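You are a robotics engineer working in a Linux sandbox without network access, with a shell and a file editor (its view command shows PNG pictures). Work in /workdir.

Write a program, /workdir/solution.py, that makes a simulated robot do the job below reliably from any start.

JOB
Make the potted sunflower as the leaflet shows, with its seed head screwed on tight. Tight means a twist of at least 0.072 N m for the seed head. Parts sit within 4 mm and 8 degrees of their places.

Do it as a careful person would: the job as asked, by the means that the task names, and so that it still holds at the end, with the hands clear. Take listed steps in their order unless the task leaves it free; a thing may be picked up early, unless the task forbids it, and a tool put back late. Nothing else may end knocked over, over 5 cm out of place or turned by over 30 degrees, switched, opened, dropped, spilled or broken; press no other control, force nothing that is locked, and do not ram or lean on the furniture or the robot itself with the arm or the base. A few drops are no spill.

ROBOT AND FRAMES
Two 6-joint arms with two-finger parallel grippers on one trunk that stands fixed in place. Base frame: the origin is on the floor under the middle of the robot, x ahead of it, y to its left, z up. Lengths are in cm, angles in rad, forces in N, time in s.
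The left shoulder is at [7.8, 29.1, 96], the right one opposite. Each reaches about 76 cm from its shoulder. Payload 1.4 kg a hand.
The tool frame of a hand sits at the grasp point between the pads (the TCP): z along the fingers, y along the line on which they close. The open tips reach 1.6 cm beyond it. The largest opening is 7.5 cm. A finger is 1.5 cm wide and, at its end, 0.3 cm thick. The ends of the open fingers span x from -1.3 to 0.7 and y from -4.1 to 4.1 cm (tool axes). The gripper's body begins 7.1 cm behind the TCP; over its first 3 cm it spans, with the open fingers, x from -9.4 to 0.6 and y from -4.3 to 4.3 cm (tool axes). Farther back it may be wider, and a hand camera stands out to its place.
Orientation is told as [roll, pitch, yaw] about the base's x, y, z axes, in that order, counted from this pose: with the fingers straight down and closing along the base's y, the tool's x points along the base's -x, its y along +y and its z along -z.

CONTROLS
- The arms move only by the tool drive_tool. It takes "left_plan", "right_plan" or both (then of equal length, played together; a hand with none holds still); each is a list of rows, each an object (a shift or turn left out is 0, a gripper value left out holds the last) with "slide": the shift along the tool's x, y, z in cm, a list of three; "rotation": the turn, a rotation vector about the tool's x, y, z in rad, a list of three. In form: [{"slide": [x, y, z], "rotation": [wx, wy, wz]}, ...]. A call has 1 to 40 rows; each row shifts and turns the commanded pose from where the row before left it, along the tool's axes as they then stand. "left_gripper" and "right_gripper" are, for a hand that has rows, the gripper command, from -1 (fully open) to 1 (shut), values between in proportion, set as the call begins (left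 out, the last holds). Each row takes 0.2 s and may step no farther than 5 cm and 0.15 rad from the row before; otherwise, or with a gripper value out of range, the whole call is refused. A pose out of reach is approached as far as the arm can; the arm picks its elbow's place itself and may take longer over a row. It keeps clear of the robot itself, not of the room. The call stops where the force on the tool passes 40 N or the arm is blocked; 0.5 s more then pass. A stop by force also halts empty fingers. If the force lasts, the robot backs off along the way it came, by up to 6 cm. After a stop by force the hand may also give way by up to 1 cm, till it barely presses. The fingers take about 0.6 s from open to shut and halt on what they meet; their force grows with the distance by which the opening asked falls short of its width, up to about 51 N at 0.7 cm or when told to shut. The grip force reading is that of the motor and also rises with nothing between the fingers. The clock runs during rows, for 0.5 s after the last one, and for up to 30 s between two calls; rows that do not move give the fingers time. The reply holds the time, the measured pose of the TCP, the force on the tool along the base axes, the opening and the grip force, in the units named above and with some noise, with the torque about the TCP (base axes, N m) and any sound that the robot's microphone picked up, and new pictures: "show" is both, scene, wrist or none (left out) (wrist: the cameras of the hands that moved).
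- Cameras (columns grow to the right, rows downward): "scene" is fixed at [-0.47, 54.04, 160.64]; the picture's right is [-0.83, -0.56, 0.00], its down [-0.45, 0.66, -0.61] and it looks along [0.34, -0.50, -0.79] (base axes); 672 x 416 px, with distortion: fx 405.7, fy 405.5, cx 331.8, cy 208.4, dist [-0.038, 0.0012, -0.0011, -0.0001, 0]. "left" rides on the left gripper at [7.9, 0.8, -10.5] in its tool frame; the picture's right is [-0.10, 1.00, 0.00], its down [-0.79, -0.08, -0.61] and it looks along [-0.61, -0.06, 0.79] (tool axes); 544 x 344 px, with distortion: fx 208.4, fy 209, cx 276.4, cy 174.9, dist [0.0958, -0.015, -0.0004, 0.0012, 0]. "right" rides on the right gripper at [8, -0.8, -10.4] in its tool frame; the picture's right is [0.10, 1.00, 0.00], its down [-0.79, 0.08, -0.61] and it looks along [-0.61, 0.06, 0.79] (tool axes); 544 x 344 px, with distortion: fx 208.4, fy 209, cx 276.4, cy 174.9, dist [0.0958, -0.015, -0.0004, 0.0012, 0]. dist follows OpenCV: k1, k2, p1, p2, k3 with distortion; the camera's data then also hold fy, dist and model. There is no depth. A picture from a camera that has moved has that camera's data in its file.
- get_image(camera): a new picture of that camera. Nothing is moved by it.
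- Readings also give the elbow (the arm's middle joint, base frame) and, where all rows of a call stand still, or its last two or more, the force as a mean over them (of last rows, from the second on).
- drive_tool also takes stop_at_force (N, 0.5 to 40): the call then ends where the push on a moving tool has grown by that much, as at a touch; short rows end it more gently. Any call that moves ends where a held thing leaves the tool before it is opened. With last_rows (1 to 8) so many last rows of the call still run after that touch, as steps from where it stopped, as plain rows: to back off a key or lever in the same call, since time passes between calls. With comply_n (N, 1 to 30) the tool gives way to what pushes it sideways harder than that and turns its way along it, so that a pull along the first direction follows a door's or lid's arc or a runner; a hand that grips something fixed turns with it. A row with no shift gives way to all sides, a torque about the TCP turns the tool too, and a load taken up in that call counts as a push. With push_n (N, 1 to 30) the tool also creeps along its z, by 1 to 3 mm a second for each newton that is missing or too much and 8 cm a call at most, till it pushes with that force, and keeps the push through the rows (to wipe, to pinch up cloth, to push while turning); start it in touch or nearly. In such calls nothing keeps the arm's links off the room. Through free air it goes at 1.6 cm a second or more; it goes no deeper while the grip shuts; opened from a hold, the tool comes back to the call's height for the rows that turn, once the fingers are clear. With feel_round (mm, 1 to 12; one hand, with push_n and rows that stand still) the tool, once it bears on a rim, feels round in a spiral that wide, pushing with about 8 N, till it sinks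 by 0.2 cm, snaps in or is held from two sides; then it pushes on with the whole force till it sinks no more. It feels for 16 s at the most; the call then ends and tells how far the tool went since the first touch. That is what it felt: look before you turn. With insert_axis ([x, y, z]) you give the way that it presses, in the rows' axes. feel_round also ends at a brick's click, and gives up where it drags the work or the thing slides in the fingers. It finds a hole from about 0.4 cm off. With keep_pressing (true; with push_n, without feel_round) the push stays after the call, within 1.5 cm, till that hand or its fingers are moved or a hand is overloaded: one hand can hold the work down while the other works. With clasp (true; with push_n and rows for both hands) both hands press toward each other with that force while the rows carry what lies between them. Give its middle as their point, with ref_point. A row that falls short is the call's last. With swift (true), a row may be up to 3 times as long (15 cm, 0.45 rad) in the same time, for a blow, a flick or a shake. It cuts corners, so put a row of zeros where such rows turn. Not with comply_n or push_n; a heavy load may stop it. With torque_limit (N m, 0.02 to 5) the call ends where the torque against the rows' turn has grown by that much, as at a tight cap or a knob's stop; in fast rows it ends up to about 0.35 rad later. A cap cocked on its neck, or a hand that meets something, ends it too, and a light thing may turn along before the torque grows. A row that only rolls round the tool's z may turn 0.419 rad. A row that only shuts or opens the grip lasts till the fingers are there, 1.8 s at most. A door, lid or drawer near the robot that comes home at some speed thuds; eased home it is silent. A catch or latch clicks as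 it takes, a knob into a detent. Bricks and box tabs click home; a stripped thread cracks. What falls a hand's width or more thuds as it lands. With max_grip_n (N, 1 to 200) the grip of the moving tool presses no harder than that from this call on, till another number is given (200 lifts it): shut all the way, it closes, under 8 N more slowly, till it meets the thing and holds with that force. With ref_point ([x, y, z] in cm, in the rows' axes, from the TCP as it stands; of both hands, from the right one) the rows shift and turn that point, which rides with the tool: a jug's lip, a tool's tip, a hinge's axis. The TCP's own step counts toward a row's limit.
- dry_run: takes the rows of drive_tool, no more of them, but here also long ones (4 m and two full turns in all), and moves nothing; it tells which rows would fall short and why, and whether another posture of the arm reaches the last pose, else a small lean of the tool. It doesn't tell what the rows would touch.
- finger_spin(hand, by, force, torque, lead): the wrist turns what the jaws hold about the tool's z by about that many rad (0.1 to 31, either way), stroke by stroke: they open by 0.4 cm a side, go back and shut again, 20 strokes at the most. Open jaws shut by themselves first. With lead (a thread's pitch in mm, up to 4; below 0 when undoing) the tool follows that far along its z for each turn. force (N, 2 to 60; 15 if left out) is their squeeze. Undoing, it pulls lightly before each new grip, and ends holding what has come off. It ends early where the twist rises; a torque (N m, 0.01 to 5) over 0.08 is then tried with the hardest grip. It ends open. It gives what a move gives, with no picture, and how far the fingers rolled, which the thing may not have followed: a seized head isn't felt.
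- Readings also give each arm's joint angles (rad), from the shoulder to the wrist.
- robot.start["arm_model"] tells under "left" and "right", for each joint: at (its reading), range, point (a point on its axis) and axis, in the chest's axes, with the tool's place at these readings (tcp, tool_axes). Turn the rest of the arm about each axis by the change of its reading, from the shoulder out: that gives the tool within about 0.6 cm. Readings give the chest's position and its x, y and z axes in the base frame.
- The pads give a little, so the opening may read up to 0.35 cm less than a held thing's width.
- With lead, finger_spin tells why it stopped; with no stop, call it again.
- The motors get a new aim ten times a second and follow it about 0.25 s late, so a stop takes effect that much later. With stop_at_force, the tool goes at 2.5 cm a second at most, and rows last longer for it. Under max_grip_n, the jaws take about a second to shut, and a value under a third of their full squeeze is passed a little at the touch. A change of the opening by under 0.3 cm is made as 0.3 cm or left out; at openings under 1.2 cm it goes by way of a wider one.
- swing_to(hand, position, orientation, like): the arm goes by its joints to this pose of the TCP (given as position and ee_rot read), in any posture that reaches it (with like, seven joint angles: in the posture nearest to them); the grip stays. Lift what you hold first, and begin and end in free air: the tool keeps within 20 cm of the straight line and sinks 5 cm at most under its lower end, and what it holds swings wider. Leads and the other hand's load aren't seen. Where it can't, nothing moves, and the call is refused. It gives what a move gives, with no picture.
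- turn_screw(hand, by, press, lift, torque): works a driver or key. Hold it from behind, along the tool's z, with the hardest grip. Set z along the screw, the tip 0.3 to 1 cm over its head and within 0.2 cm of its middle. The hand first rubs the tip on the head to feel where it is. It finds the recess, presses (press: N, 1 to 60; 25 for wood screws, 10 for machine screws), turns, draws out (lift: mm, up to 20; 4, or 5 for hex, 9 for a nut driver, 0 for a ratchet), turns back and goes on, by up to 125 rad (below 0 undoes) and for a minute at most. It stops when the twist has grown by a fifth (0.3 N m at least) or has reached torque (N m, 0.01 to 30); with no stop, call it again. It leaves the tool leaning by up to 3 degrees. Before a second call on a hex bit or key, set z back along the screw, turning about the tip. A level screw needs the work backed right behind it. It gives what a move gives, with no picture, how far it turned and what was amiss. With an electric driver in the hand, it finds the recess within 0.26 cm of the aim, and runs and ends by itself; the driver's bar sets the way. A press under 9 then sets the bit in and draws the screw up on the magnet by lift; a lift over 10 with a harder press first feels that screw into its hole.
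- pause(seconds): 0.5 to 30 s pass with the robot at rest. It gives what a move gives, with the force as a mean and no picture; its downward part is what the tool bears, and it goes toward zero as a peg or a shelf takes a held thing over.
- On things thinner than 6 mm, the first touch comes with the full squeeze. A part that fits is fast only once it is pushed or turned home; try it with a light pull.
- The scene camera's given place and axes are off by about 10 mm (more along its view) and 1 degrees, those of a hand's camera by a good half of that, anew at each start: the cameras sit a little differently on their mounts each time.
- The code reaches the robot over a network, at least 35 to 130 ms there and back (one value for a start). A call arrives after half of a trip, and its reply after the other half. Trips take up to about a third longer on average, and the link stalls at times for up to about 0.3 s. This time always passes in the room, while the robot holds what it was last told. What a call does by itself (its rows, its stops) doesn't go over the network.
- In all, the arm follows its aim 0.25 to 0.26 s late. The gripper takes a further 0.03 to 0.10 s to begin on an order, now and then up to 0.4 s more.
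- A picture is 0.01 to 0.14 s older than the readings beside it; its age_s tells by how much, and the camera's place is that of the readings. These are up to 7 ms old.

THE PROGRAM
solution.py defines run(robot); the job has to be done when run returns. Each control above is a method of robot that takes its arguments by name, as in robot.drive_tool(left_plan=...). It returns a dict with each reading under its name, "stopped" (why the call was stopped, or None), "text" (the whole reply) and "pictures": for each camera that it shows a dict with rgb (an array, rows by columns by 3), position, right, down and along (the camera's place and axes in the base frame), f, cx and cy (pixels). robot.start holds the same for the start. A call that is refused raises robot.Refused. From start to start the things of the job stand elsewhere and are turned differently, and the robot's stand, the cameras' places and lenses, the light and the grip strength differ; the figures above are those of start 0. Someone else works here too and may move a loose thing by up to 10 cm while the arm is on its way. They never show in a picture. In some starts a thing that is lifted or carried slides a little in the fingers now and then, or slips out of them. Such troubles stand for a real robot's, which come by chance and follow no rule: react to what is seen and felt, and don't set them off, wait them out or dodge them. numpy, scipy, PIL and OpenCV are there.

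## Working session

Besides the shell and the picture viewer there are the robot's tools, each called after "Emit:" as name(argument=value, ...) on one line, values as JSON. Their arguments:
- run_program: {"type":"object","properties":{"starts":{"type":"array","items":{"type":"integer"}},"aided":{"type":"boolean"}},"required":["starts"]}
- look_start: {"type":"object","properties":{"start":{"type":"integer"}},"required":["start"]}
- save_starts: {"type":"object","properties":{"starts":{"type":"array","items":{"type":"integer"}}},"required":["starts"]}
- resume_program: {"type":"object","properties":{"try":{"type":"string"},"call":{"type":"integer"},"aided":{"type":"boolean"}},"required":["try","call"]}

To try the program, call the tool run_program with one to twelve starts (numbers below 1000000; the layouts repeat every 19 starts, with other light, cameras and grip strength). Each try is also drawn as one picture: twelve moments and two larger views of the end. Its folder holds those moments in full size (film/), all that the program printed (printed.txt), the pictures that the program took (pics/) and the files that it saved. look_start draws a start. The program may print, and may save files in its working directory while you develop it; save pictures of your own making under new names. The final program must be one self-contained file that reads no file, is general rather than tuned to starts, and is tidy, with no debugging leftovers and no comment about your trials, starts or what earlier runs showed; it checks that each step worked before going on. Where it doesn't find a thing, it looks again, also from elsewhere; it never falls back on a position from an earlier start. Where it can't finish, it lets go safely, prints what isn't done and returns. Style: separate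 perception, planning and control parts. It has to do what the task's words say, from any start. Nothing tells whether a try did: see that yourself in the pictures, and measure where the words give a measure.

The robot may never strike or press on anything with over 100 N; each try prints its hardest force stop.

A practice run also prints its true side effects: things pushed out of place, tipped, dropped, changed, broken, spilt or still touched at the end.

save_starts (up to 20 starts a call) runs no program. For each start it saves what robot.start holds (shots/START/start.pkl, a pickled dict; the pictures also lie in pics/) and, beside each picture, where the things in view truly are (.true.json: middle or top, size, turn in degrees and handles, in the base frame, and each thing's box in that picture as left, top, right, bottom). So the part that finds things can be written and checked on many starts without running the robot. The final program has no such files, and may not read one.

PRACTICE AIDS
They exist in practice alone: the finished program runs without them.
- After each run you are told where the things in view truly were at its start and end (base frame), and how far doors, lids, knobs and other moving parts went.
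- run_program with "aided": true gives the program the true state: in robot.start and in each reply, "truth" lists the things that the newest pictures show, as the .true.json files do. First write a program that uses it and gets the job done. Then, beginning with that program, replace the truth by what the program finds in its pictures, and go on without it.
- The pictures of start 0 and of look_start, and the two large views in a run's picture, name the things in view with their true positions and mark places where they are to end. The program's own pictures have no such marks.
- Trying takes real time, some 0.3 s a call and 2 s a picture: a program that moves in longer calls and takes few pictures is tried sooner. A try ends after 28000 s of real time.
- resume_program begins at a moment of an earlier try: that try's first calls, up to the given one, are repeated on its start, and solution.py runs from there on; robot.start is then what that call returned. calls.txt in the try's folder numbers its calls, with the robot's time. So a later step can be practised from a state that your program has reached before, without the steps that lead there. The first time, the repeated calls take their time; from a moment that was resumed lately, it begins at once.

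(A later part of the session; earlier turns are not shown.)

```bash
cd /workdir/dev; cat p7_hands.py
```

```text
# ========================================================================= guided moves

SQUEEZE = 25.0  # N


class Hands:
    """Moves of the hands that are planned round the things and steered by sight."""

    def __init__(self, robot):
        self.body, self.scene = Body(robot), Scene()
        self.planner = Planner(self.body, self.scene)
        self.taken_at = {}  # arm: where its fingers took what they hold

    def go(self, arm, q, ignoring=()):
        if q is None:
            raise Trouble(f"the {arm.name} arm has no room where it is needed")
        if not self.body.travel({arm: self.planner.route(arm, q, ignoring)}):
            raise Trouble(f"the {arm.name} arm was stopped on its way")

    def go_to(self, arm, pose):
        q, room, _ = self.planner.rate(arm, pose[None])
        self.go(arm, q[0] if room[0] > -1 else None)

    def rest(self, *arms):
        for arm in arms:
            if np.abs(arm.q - self.planner.home[arm]).max() > 0.06:
                self.go(arm, self.planner.home[arm])
            if arm.opening > 0.2 and arm not in self.scene.held:
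                self.body.set_opening({arm: 0.0})
            arm.drift = np.eye(4)

    def watch(self, holder, point, elevation, track=()):
        """Brings the other hand's camera to see point, clear of the holder and of its track of tool poses."""
        arm = self.body.other(holder)
        holder_q = np.array([holder.q, *(holder.solve(pose)[0] for pose in track)])
        self.go(arm, self.planner.watch(arm, point, elevation, holder_q))

    def fit_plant(self, views, unrest=TOUCHED, pot=POT, newest=None, turned=0.0):
        """Fits the plant, what is held and perhaps a new part's guess (kind, pose in its mate) to the views.

        Gives the Sightings, the cameras' poses and the plant's support in the view where it is least.
        """
        things, riders = self.scene.plant(pot, unrest, turned)
        if newest:
            kind, pose = newest
            things[kind] = Sighting(self.scene.mate(kind) @ pose, doubt(0.1, 1.0, 0.05, 0.005 if kind is STEM else 0.2))
            riders.append((kind, pot if kind is STEM else STEM))
        plant = list(things)
        for arm, (kind, _) in self.scene.held.items():
            things[kind] = self.scene.in_fingers(arm, unrest.held)
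            riders.append((kind, views[arm]))
        slack = np.square(unrest.camera) * doubt(1.0, 0.65, 0.022, 0.022)
        found, cameras = measure_together(things, {view: slack for view in views.values()}, unrest.reaches, riders)
        support = min(matched_share([found[kind].outlines[k] for kind in plant]) for k in range(len(views)))
        found[POT] = found.pop(pot)
        return found, cameras, support

    def adopt(self, found, cameras):
        """Takes over a fit of the plant, and corrects the arms by it."""
        for view, camera in cameras.items():
            view.arm.drift = camera @ inverse(view.camera) @ view.arm.drift
        for arm, (kind, _) in self.scene.held.items():
            self.scene.held[arm] = kind, inverse(arm.pose) @ found.pop(kind).pose
        self.scene.seen.update(found)

    def look_both(self):
        return {arm: self.body.look(arm) for arm in self.body.arms}

    def sight(self, unrest=TOUCHED, pot=POT, views=None):
        """Measures the plant and what is held with both cameras; allows for more where that does not fit."""
        views = views or self.look_both()

        def fit(unrest, turned=0.0):
            found, cameras, support = self.fit_plant(views, unrest, pot, turned=turned)
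            return min([support] + [found[kind].support for kind, _ in self.scene.held.values()]), found, cameras

        best = fit(unrest)
        if best[0] < SURE:
            turns = np.linspace(0, np.pi, 8, endpoint=False) if LEAVES in self.scene.built else [0.0]
            wider = max((fit(MOVED, turned) for turned in turns), key=lambda result: result[0])
            print("  wide", self.body.robot.n, round(best[0], 2), round(wider[0], 2))  # dbg
            best = wider if wider[0] > best[0] + 0.08 else best
        if best[0] < LIKELY:
            raise Trouble("the plant, or what is held, is not where it should be")
        self.adopt(*best[1:])
        return views

    def see_on_plant(self, kind, views, yaw=0.0):
        """Looks for a part on the plant's axis, from its seat up; tells whether it is there."""
        turns = np.arange(0, 2 * np.pi / kind.repeats - 0.1, 0.52) if kind.repeats else [0.0]
        for turned, height in product(turns, np.arange(SEATS[kind], entry_height(kind), 1.2)):
            found, cameras, support = self.fit_plant(views, newest=(kind, upright(height * UP, yaw + turned)))
            if min(support, found[kind].support) > SURE:
                self.adopt(found, cameras)
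                return True
        return False

    def observe(self, arm, kind, spread, tilt):
        """Measures a part anew with the camera of the hand that is at it."""
        scene, view, guess = self.scene, self.body.look(arm), self.scene.seen[kind].pose
        if scene.on_plant(kind, guess):
            found, cameras, _ = self.fit_plant({arm: view}, newest=(kind, inverse(scene.mate(kind)) @ guess))
        else:
            loose = doubt(spread, 0.4, 0.01, 0.001) if stands(kind, guess) else doubt(spread, 0.6 * spread, tilt, 0.1)
            found, cameras = {kind: measure(kind, [view], guess, loose, (16, 11, 7, 4, 3, 2))}, {}
        if found[kind].support < FAINT:
            raise Trouble(f"the {kind.name} is not where it was")
        self.adopt(found, cameras)
        return found[kind].pose

    def hover(self, arm, point, entry, swing, gap, within, leeway):
        """Makes one move toward holding a carried point, turned by swing, a gap over entry.

        If no move is needed, it gives how far the point has to be dipped to get there.
        """
        body, rise, drift = self.body, point[2] - entry[2], self.body.dip_drift(arm, point)
        miss = (entry - point - drift * rise) * [1, 1, 0]
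        print("line", self.body.robot.n, miss[:2], round(rise, 2), turn_vector(swing).round(3))  # dbg
        if length(miss) > 0.5 or length(turn_vector(swing)) > leeway or rise > gap + 1.5:
            target = entry + (UP - drift) * (gap + 0.55 + min(0.3 * length(miss), 0.6) * (rise < gap + 2))
            body.slide(arm, shifted(turned_about(arm.pose, point, swing), target - point), 0.5)
        elif not 0.2 + 0.5 * length(miss) < rise < gap + 0.5:
            body.dip(arm, point, rise - gap)
        elif length(miss) > within:
            body.trim(arm, point, miss, 0.7 * within)
        else:
            return rise
        return None

    def reach_round(self, arm, kind, grip):
        """Steers the open fingers round a part by sight; the hand follows its tilt where there is room to."""
        body, higher = self.body, 0.0
        for attempt in range(14):
            pose = self.observe(arm, kind, 0.7, 0.04 if attempt and kind is SEED_HEAD else 0.12)
            goal = shifted(pose @ grip, higher * UP)
            point, entry = apply(arm.pose, FINGERTIP), apply(goal, FINGERTIP)
            q, arrived = arm.solve(goal)
            if not arrived or self.planner.off_platform(arm, q) < 0.1:
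                goal = shifted(arm.pose, entry - point)
            miss = turn(-UP * heading_of(goal[:3, 1])) @ (point - entry)
            room = np.array([0.5, 0.4, 0.6] if stands(kind, pose) else [0.45, 0.8 if kind is STEM else 0.25, 0.22])
            room[2] += 0.2 * (arm.force[2] > 3)
            if np.all(np.abs(miss) < room * (1 + 0.08 * attempt)):
                print("  pick", attempt, miss, arm.force)  # dbg
                return
            if stands(kind, pose):
                body.slide(arm, backed_off(kind, pose, grip, 1.7 * (length(miss) > 3)), 0.5)
            elif arm.bears:  # a fingertip has landed: on the part, or on the bench, which it then keeps off
                print("line bears", body.robot.n, miss, arm.force)  # dbg
                higher = min(higher + np.clip(miss[2], 0.05, 0.3) * (miss[2] < 0.7), 0.4)
                self.lift(arm, 1.2)
            elif abs(body.dip_drift(arm, point) @ goal[:3, 1]) > 0.35:  # a dip would take a finger across the part
                print("line side", body.robot.n, miss)  # dbg
                body.slide(arm, shifted(goal, 1.6 * (miss[2] > 3 or miss[2] > 0.8 and abs(miss[0]) > 0.4) * UP), 0.5)
            else:
                rise = self.hover(arm, point, entry, goal[:3, :3] @ arm.pose[:3, :3].T, 0.9, 0.15, 0.15)
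                if rise:
                    body.dip(arm, point, rise)
        raise Trouble(f"the fingers could not be brought round the {kind.name}")

    def grasp(self, arm, kind, grip):
        """Takes hold of a part."""
        body, scene = self.body, self.scene
        body.set_opening({arm: 3.4 if kind is STEM else 2 * kind.radius + 1.5})
        self.go_to(arm, backed_off(kind, scene.seen[kind].pose, grip, 4.5))
        self.reach_round(arm, kind, grip)
        body.set_opening({arm: 0.0}, SQUEEZE)
        if not (0.6 < arm.opening < 1.8 if kind is STEM else -0.6 < arm.opening - 2 * kind.radius < 0.3):
            raise Trouble(f"the fingers did not close on the {kind.name}")
        scene.held[arm] = kind, inverse(arm.pose) @ self.observe(arm, kind, 0.3, 0.1)
        print("  corner", turn(-UP * yaw_of(grip)) @ apply(inverse(scene.held[arm][1]), [0.6, 0, 1.6]), arm.opening)  # dbg
        arm.held_width, self.taken_at[arm] = arm.opening, arm.pose
        del scene.seen[kind]

    def let_go(self, arm):
        """Opens the fingers and draws them back along themselves, as far as the arm's reach allows."""
        body, scene = self.body, self.scene
        body.ease(arm)
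        if arm in scene.held:
            scene.seen[scene.held[arm][0]] = scene.in_fingers(arm, 0.3)
            del scene.held[arm]
        body.set_opening({arm: min(arm.opening + 1.8, FULL_OPENING)})
        body.drive({arm: arm.solve(between(arm.pose, arm.pose @ DRAWN_BACK, 0.6))[0]})

    def lift(self, arm, height):
        self.body.drive({arm: arm.solve(between(arm.pose, shifted(arm.pose, height * UP), 0.5))[0]})

    def set_down(self, arm, pose):
        """Lowers the hand to this pose and lets go of what it holds."""
        self.go_to(arm, shifted(pose, 5 * UP))
        self.body.slide(arm, pose, 0.4, free=False)
        self.let_go(arm)
        self.rest(arm)

    def put_away(self, arm):
        """Lays what a hand holds on a free place, or else where it was taken from."""
        pose = self.planner.way_down(arm)
        self.set_down(arm, self.taken_at[arm] if pose is None else pose)

    def place(self, arm, kind, height, twist=0.0):
        """Slides the held part, upright, to this height on its mate's axis."""
        part, mate = self.scene.carried(arm), self.scene.mate(kind)
        swing = turn(UP * twist) @ turn_onto(part[:3, 2], mate[:3, 2])
        goal = shifted(turned_about(arm.pose, part[:3, 3], swing), apply(mate, height * UP) - part[:3, 3])
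        self.body.slide(arm, goal, 0.3, free=False)

    def height_of(self, arm, kind):
        """How high the held part is in its mate's frame."""
        return apply(inverse(self.scene.mate(kind)), self.scene.carried(arm)[:3, 3])[2]

    def sunk_in(self, arm, kind, height):
        """Whether the held part has got into, or over, the opening at this height of its mate."""
        point = apply(inverse(self.scene.mate(kind)), self.scene.carried(arm)[:3, 3])
        return length(point[:2]) < 0.5 and point[2] < height - 0.25

    def line_up(self, arm, kind, height, within, offset, twist):
        """Brings the held part over this height on its mate's axis; gives how far over it is, or None if it is in."""
        for attempt in range(16):
            self.sight(STILL if attempt else TOUCHED, POT_HOLE if kind is STEM else POT)
            part, mate = self.scene.carried(arm), self.scene.mate(kind)
            if self.sunk_in(arm, kind, height):
                return None
            spin = wrap(yaw_of(mate) + twist - yaw_of(part), np.pi / 2) if kind is STEM else 0.0
            rise = self.hover(arm, part[:3, 3], apply(mate, height * UP) + offset,
                              turn(UP * spin) @ turn_onto(part[:3, 2], mate[:3, 2]),
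                              0.65, within * (1 + 0.06 * attempt), (0.07 if kind is SEED_HEAD else 0.04) + 0.004 * attempt)
            if rise:
                return rise
        raise Trouble(f"the {kind.name} could not be lined up")

    def enter(self, arm, kind, height, within):
        """Sets the held part into, or over, the opening at this height of its mate, till it has sunk in."""
        for attempt, twist in enumerate((0.0, 0.1, -0.1, 0.23, -0.23, 0.38, -0.38, 0.54, -0.54, 0.7, -0.7)):
            offset = 0.06 * (attempt > 1) * (kind is not STEM) * level(2.4 * attempt) * np.sqrt(attempt)
            rise = self.line_up(arm, kind, height, within, offset, twist)
            if rise:
                self.body.dip(arm, self.scene.carried(arm)[:3, 3], rise + (0.75 if kind is SEED_HEAD else 0.9))
                self.sight()
            if 0.12 < height - self.height_of(arm, kind) < (0.3 if kind is SEED_HEAD else 0.5):
                self.body.dip(arm, self.scene.carried(arm)[:3, 3], 0.5)
                self.sight()
            print("dip", height, apply(inverse(self.scene.mate(kind)), self.scene.carried(arm)[:3, 3]), arm.force)  # dbg
            if self.sunk_in(arm, kind, height):
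                return
            self.body.dip(arm, self.scene.carried(arm)[:3, 3], min(self.height_of(arm, kind) - height, 0) - 0.6)
        raise Trouble(f"the {kind.name} would not go in")

    def swing(self, arm, grip, centre, start, end, free=False):
        """Turns a hand with this grip about the vertical through centre, from one yaw to another."""
        yaws = np.linspace(start, end, int(abs(end - start) / 0.1) + 2)[1:]
        path = arm.joints_for(np.array([upright(centre, yaw) @ grip for yaw in yaws]))
        if not self.body.drive({arm: path}, free):
            raise Trouble(f"the {arm.name} hand was stopped in its turn")
```

```bash
cd /workdir/dev; cat p8_job.py
```

```text
# ==================================================================================== job

# places to look from: reach, azimuth, height, pitch, swivel
AT_WALL = ((32, 0.0, 104, 0.95, 0.45), (32, 0.0, 104, 0.95, -0.2))
SURVEY = ((24, 0.0, 100, 0.0, 0.0), (27, 0.65, 100, 0.15, 0.0), (34, 0.55, 100, 0.55, -0.55),
          (28, -0.25, 99, 0.4, 0.65))
ELSEWHERE = ((32, -0.5, 100, 0.35, 0.0), (42, 0.0, 100, 0.6, 0.0), (46, 0.3, 102, 0.8, 0.5),
             (22, 0.9, 98, -0.1, 0.3), (40, 1.0, 98, 0.3, 0.0))
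PINCH_DEPTH = 2.8       # how far each fingertip is sent into the pot's side; the arms' give turns it into force
HANDY = 3.3             # the merit under which a part may better be moved aside first
TURNING_SQUEEZE = 7.0   # N
SCREWED_DOWN = 0.27     # how far over its seat the seed head may seem to be when it comes tight
TIGHT = 0.12            # N m; the twist to be felt, with a margin over the 0.072 asked for


class Job(Hands):
    """The steps of the leaflet, each with its checks."""

    def tour(self, places, opening):
        """Takes a picture with both hands from each of these places."""
        views = []
        if any(abs(arm.opening - opening) > 0.2 for arm in self.body.arms):
            self.body.set_opening({arm: opening for arm in self.body.arms})
        for place in places:
            self.body.travel({arm: [arm.joints_for(station(arm, *place))] for arm in self.body.arms})
            views += self.look_both().values()
        return views

    def calibrate(self, places):
        """Calibrates both arms by their fingers, the boards and the pot.

        Gives the pictures from these places, or None if those things were not clearly seen.
        """
        arms, scene = self.body.arms, self.scene
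        close_views = self.tour(AT_WALL, FULL_OPENING) + self.tour(AT_WALL[-1:], 0.0)
        views = self.tour(places, 0.0)
        if not all([calibrate_fingers(arm, [view for view in close_views + views if view.arm is arm]) for arm in arms]):
            return None
        calibrate_arms(arms, views)
        boards, pot = calibrate_arms(arms, views), search(POT, views, scene.may_hold)
        if boards is None or pot is None:
            return None
        scene.boards, scene.seen[POT] = list(boards), pot
        return views

    def survey(self):
        """Looks over the bench and finds all things."""
        body, scene = self.body, self.scene
        for arm in body.arms:
            if arm.pose[2, 3] < 98:
                body.slide(arm, hand_frame([*arm.pose[:2, 3], 100], 0.0, 0.35), 2.0)
        views = self.calibrate(SURVEY) or self.calibrate(ELSEWHERE[:2] + SURVEY) or self.calibrate(SURVEY[::-1])
        if not views:
            raise Trouble("the fingers, the boards and the pot were not all clearly seen")
        scene.keep_off_leaflet()
        for kind in SEATS:
            self.note(kind, search(kind, views, scene.may_hold))
        if STEM in scene.seen and stands(STEM, scene.seen[STEM].pose):
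            scene.fixtures.append((scene.seen[STEM].pose, (1.1, 1.1), 0.0, 2.7))

    def note(self, kind, sighting):
        """Takes in what a search found, with what is known of how things rest; the pot takes its plant along."""
        scene = self.scene
        if sighting and kind is POT:
            shift = (sighting.point - scene.seen[POT].point) * [1, 1, 0]
            for part in (POT, *scene.built):
                scene.seen[part].pose = shifted(scene.seen[part].pose, shift)
        elif sighting:
            scene.seen[kind] = sighting
            scene.settle(kind)
        return sighting

    def find(self, kind, views, places):
        """Looks for a loose thing over the whole bench, from more and more places; tells whether it was found."""
        while len(views) < 3 or not self.note(kind, search(kind, views, self.scene.may_hold)):
            if not places:
                return False
            place = places.pop(0)
            for arm in self.body.arms:
                q, room, _ = self.planner.rate(arm, station(arm, *place)[None])
                if room[0] > 2 and arm not in self.scene.held:
                    self.go(arm, q[0])
                    views.append(self.body.look(arm))
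        return True

    def clear_hands(self):
        """Takes both hands home.  A part that is on the plant is left there; any other stays in the hand."""
        scene = self.scene
        for arm in sorted(self.body.arms, key=lambda arm: self.planner.clearance(arm, arm.q[None])[0]):
            if arm.held_width is None:
                scene.held.pop(arm, None)
            cramped = self.planner.clearance(arm, arm.q[None])[0] < 1.5
            if arm in scene.held and not scene.on_plant(scene.held[arm][0], scene.carried(arm)):
                self.lift(arm, 2.0 * cramped)
            elif arm in scene.held or cramped:
                self.let_go(arm)
            self.rest(arm)

    def face_plant(self, kind):
        """Brings both cameras to see the plant where this part belongs."""
        point = self.scene.seen[POT].point + (STEM_SEAT + (8 if kind is STEM else (SEATS[kind] + STEM_LENGTH) / 2)) * UP
        for arm in self.body.arms:
            self.watch(self.body.other(arm), point, 0.25)

    def take_stock(self, kind):
        """After a mishap: finds the pot, the plant and this part anew."""
        scene, arms = self.scene, self.body.arms
        self.clear_hands()
        views, places = [], list(SURVEY + ELSEWHERE)
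        if not self.find(POT, views, places):
            raise Trouble("the pot is nowhere to be seen")
        before = None if kind in scene.built else scene.seen.pop(kind, None)
        known = kind in scene.built or scene.held or self.find(kind, views, [])
        self.rest(*arms)
        if scene.built or not known:
            self.face_plant(kind)
            close_views = self.sight()
            known = known or self.see_on_plant(kind, close_views)
            self.rest(*arms)
        if not (known or self.find(kind, views, places)):
            raise Trouble(f"the {kind.name} is nowhere to be seen")
        now = scene.seen.get(kind)
        if before and now and length(now.point - before.point) < 1 and angle_between(now.axis, before.axis) < 0.2:
            now.pose = frame(turn_onto(now.axis, before.axis) @ now.pose[:3, :3], now.point)
        self.rest(*arms)

    def measure_pot(self):
        """Measures the pot and the yaw of its square hole from close by."""
        views = []
        for arm in self.body.arms:
            if arm not in self.scene.held:
                self.go(arm, self.planner.overlook(arm, self.scene.seen[POT].point + SOIL_HEIGHT * UP, 19))
                views.append(self.body.look(arm))
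                self.rest(arm)
        pot = measure(POT, views, self.scene.seen[POT].pose, doubt(2, 0.3, 0.005, 0.005), (30, 20, 12, 8, 5, 3))
        if pot.support < SURE:
            raise Trouble("the pot is not where it should be")
        tries = [measure(POT_HOLE, views, upright(pot.point, yaw), doubt(0.3, 0.3, 0.005, 0.2), (4, 3, 2, 2))
                 for yaw in np.arange(4) * np.pi / 8]
        best = max(tries, key=lambda sighting: sighting.support)
        self.scene.seen[POT] = Sighting(upright([*best.point[:2], TABLE], yaw_of(best.pose)), best.covariance)

    def pull_pot(self, pull, pinches):
        """Draws the pot along between the fingertips of both hands."""
        body, scene = self.body, self.scene

        def poses(shift, out):
            return {arm: shifted(pinch, scene.seen[POT].point + shift + [0, arm.side * out, 0])
                    for arm, pinch in pinches.items()}

        def slide(starts, goals, free):
            body.drive({arm: arm.joints_for(between(starts[arm], goals[arm], 0.6)) for arm in goals}, free)

        for arm, ready in poses(0, 2.2).items():
            self.go_to(arm, ready)
        self.sight()
        drawn = pull + 0.6 * unit(pull)
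        slide({arm: arm.pose for arm in pinches}, poses(0, -PINCH_DEPTH), False)
        slide(poses(0, -PINCH_DEPTH), poses(drawn, -PINCH_DEPTH), False)
        print("pinch", [(arm.force, arm.pose[:3, 3]) for arm in pinches])  # dbg
        slide({arm: arm.pose for arm in pinches}, poses(drawn + UP, 3.0), True)
        self.note(POT, Sighting(shifted(scene.seen[POT].pose, pull), scene.seen[POT].covariance))
        print("pull to", scene.seen[POT].point)  # dbg
        self.rest(*body.arms)

    def fetch_pot(self, kind):
        """Brings the pot, if need be, to where both arms reach over the top of the stem."""
        scene, planner = self.scene, self.planner
        if not (scene.held or scene.built and planner.reach_to(scene.seen[POT].point) < 51):
            pull, pinches = planner.pull()
            if length(pull) > 1.5:
                self.pull_pot(pull, pinches)
                if scene.built:
                    self.take_stock(kind)
        if not scene.built:
            self.measure_pot()

    def take(self, kind):
        """Picks up a part so that it can be carried to its seat, after laying it elsewhere if that takes it."""
        planner, scene = self.planner, self.scene
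        merit, arm, grip = planner.way_to_seat(kind, scene.seen[kind].pose)
        if merit < HANDY and not scene.on_plant(kind, scene.seen[kind].pose):
            other_merit, mover, first_grip, pose = planner.way_aside(kind)
            if other_merit + 1.5 > merit:
                print("aside", kind.name, mover.name, merit, other_merit, pose[:3, 3], pose[:3, 2])  # dbg
                self.grasp(mover, kind, first_grip)
                self.lift(mover, 5)
                self.set_down(mover, pose @ inverse(scene.held[mover][1]))
                scene.settle(kind)
                merit, arm, grip = planner.way_to_seat(kind, scene.seen[kind].pose)
        if arm is None:
            raise Trouble(f"neither hand can take the {kind.name} to its seat")
        print("take", kind.name, arm.name, round(merit, 1), round(np.arccos(-grip[2, 2]), 2))  # dbg
        self.grasp(arm, kind, grip)
        if not scene.on_plant(kind, scene.carried(arm)):
            self.lift(arm, 5)
        return arm

    def present(self, arm, kind):
        """Holds a part over the plant, and brings the other hand's camera to watch."""
        planner, scene = self.planner, self.scene
        grip, yaw, points = inverse(scene.held[arm][1]), yaw_of(scene.carried(arm)), planner.seat_track(kind)
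        if not scene.on_plant(kind, scene.carried(arm)):
            yaw, merit = planner.carrying(arm, kind, grip)
            if not np.isfinite(merit):
                self.put_away(arm)
                raise Trouble(f"the {kind.name} could not be carried to its seat as it was held")
            self.go_to(arm, upright(points[0], yaw) @ grip)
        track = [upright(point, yaw) @ grip for point in points]
        if kind is SEED_HEAD:
            track += [upright(points[1], yaw) @ grip for yaw in planner.sweep(arm, grip, points[1])[::3]]
        self.watch(arm, points[0] - (1 if kind is STEM else 2) * UP, 0.5 if kind is STEM else 0.1, track)

    def read_foot(self, arm):
        """Sees how the held stem's square foot is turned; tells whether that is other than was thought."""
        views, stem = list(self.sight(pot=POT_HOLE).values()), self.scene.carried(arm)
        tries = [measure(STEM_FOOT, views, stem @ upright(0.0, yaw), doubt(0.1, 0.15, 0.003, 0.1), (3, 2, 2))
                 for yaw in np.arange(6) * np.pi / 12]
        best = max(tries, key=lambda sighting: sighting.support)
        print("foot", [round(t.support, 2) for t in tries], [round(yaw_of(inverse(stem) @ t.pose), 2) for t in tries])  # dbg
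        if best.support < tries[0].support + 0.12:
            return False
        self.scene.held[arm] = STEM, inverse(arm.pose) @ stem @ upright(0.0, yaw_of(inverse(stem) @ best.pose))
        return True

    def plant_stem(self, arm):
        """Sets the stem's square foot into the pot's hole, and works it down to the bottom."""
        lead_in = entry_height(STEM) - 0.3
        if self.height_of(arm, STEM) > lead_in - 0.4:
            if self.read_foot(arm):
                self.rest(self.body.other(arm))
                self.present(arm, STEM)
            self.enter(arm, STEM, lead_in, 0.09)
        twists, before = [0.0, 0.09, -0.18, 0.27, -0.36, 0.47, -0.58, 0.29], np.inf
        while twists:
            height = self.height_of(arm, STEM)
            if height < 0.45:
                return
            twist = twists.pop(0) if height > before - 0.3 else 0.0
            self.place(arm, STEM, max(height - 1.3, -0.3), twist)
            self.sight()
            before = height
            print("stem", twist, apply(inverse(self.scene.mate(STEM)), self.scene.carried(arm)[:3, 3]), self.scene.carried(arm)[:2, 2], arm.force)  # dbg

    def thread_on(self, arm, kind):
        """Passes a part's bore over the stem's tip, and for the leaves over its shoulder, down toward the seat."""
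        steps = {STEM_LENGTH: 0.15, STEM_SHOULDER: 0.055} if kind is LEAVES else {STEM_LENGTH: 0.05}
        for step, within in steps.items():
            if step < STEM_LENGTH and self.height_of(arm, kind) > step + 1:
                self.place(arm, kind, step + 0.7)
            if self.height_of(arm, kind) > step - 0.25:
                self.enter(arm, kind, step, within)
        if kind is SEED_HEAD:
            self.start_thread(arm)
        else:
            self.place(arm, kind, SEATS[kind] + (1.6 if kind is LEAVES else 0.2))

    def start_thread(self, arm):
        """Turns the seed head onto its thread as far as the hand goes."""
        head, stem = self.scene.carried(arm), self.scene.seen[STEM]
        centre = np.r_[(stem.point + head[:3, 3])[:2] / 2, head[2, 3] - 0.1]
        grip = inverse(upright(head[:3, 3], yaw_of(head))) @ arm.pose
        yaws = self.planner.sweep(arm, grip, centre)
        if len(yaws):
            start = yaws.mean() + wrap(yaw_of(head) - yaws.mean())
            self.swing(arm, grip, centre, start, min(yaws[-1], start))

    def seated(self, kind):
        """Whether a part was last seen down on its seat; for the seed head, on its thread."""
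        room = {SEED_HEAD: THREAD_START - SEATS[SEED_HEAD] + 0.25, LEAVES: 0.7}.get(kind, 0.35)
        seen = self.scene.seen[kind]
        if np.isfinite(self.scene.over_seat(kind, seen.pose)): print("check", kind.name, round(self.scene.over_seat(kind, seen.pose), 2), round(seen.tilt, 3))  # dbg
        return self.scene.over_seat(kind, seen.pose) < room and seen.tilt < 0.14

    def add(self, kind):
        """Puts one part in its place."""
        scene = self.scene
        if not (kind in scene.seen or scene.held):
            raise Trouble(f"the {kind.name} was not seen")
        if scene.held or not self.seated(kind):
            if scene.held or not scene.on_plant(kind, scene.seen[kind].pose):
                self.fetch_pot(kind)
            arm = next(iter(scene.held)) if scene.held else self.take(kind)
            self.present(arm, kind)
            self.plant_stem(arm) if kind is STEM else self.thread_on(arm, kind)
            yaw = yaw_of(inverse(scene.mate(kind)) @ scene.carried(arm))
            self.let_go(arm)
            if not (self.see_on_plant(kind, self.look_both(), yaw) and self.seated(kind)):
                raise Trouble(f"the {kind.name} is not seen on its seat")
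            self.rest(arm, self.body.other(arm))
        scene.built.append(kind)

    def tighten(self, kind):
        """Screws the seed head down, stroke by stroke, till the twist is felt."""
        body, scene, planner = self.body, self.scene, self.planner
        self.fetch_pot(kind)
        centre = scene.seen[kind].point
        grips = [shifted(grip_frame(kind, 0.0, pitch), -0.3 * UP) for pitch in (0.5, 0.6)]
        yaws, arm, grip = max(((planner.sweep(arm, grip, centre), arm, grip) for grip in grips for arm in body.arms),
                              key=lambda way: len(way[0]) - 0.01 * length(way[1].base - centre))
        if len(yaws) < 5:
            raise Trouble("neither hand has room to turn the seed head")
        body.set_opening({arm: 5.5})
        self.go_to(arm, upright(centre + 3 * UP, yaws.mean()) @ grip)
        self.watch(arm, centre, 0.1, [upright(centre, yaw) @ grip for yaw in yaws[::3]])
        self.sight()
        body.slide(arm, upright(scene.seen[kind].point + UP, yaws.mean()) @ grip, 0.5)
        self.swing(arm, grip, scene.seen[kind].point + 0.6 * UP, yaws.mean(), yaws[0], free=True)
        marks, free_twists = np.linspace(yaws[0], yaws[-1], 5), []
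        for stroke in range(int(40 / (yaws[0] - yaws[-1]))):
            for attempt in range(4):
                self.sight()
                centre = scene.seen[kind].point
                goal = upright(centre, yaws[0]) @ grip
                miss = goal[:3, 3] - arm.pose[:3, 3]
                if length(miss[:2]) < 0.4 and abs(miss[2]) < 0.25:
                    break
                body.slide(arm, goal, 0.5)
            body.set_opening({arm: 0.0}, TURNING_SQUEEZE)
            down = scene.over_seat(kind, scene.seen[kind].pose) < SCREWED_DOWN
            row = []  # dbg
            for start, end in zip(marks, marks[1:]):
                self.swing(arm, grip, centre - 0.15 * UP, start, end)
                friction = np.clip(np.median(free_twists), 0, 0.2) if len(free_twists) > 3 else 0.05
                row.append(arm.moment[2])  # dbg
                if down and arm.moment[2] - friction > 0.75 * TIGHT and body.feel_twist(arm, 5) - friction > TIGHT:
                    print("tight", stroke, np.array(row), friction, scene.over_seat(kind, scene.seen[kind].pose))  # dbg
                    self.let_go(arm)
                    self.sight()
                    self.rest(arm, body.other(arm))
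                    return
                free_twists.append(arm.moment[2])
            print("stroke", stroke, attempt, miss, np.array(row), arm.opening, round(scene.over_seat(kind, scene.seen[kind].pose), 2))  # dbg
            body.ease(arm)
            body.set_opening({arm: 5.5})
            self.swing(arm, grip, centre, yaws[-1], yaws[0], free=True)
        raise Trouble("the seed head did not come tight")

    def inspect(self):
        """Checks, by the last look at the finished plant, that every part sits in its place."""
        for kind in SEATS:
            if not self.seated(kind):
                raise Trouble(f"the {kind.name} does not seem to sit in its place")

    def persist(self, step, kind):
        """Does a step with a part; after a mishap it takes stock and tries again."""
        for attempt in range(6):
            try:
                if attempt:
                    self.take_stock(kind)
                return step(kind)
            except MISHAPS as trouble:
                print(f"Mishap: {trouble}.")
        raise Trouble(f"it kept going wrong with the {kind.name}")

    def stand_down(self):
        """Lays down what is held and takes the hands clear."""
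        for attempt in range(3):
            try:
                self.clear_hands()
                for arm in list(self.scene.held):
                    self.put_away(arm)
                return
            except MISHAPS as trouble:
                print(f"The hands are not clear yet: {trouble}.")

    def steps(self):
        steps = {"finding the things": self.survey}
        steps.update({f"fitting the {kind.name}": partial(self.persist, self.add, kind) for kind in SEATS})
        steps["screwing the seed head tight"] = partial(self.persist, self.tighten, SEED_HEAD)
        steps["the last check"] = self.inspect
        return steps


def run(robot):
    job = Job(robot)
    steps = job.steps()
    for count, step in enumerate(steps.values()):
        try:
            step()
        except MISHAPS as trouble:
            job.stand_down()
            print(f"Stopped: {trouble}. Not done: {', '.join(list(steps)[count:])}.")
            return
    print("The sunflower is built and its seed head is tight.")
```

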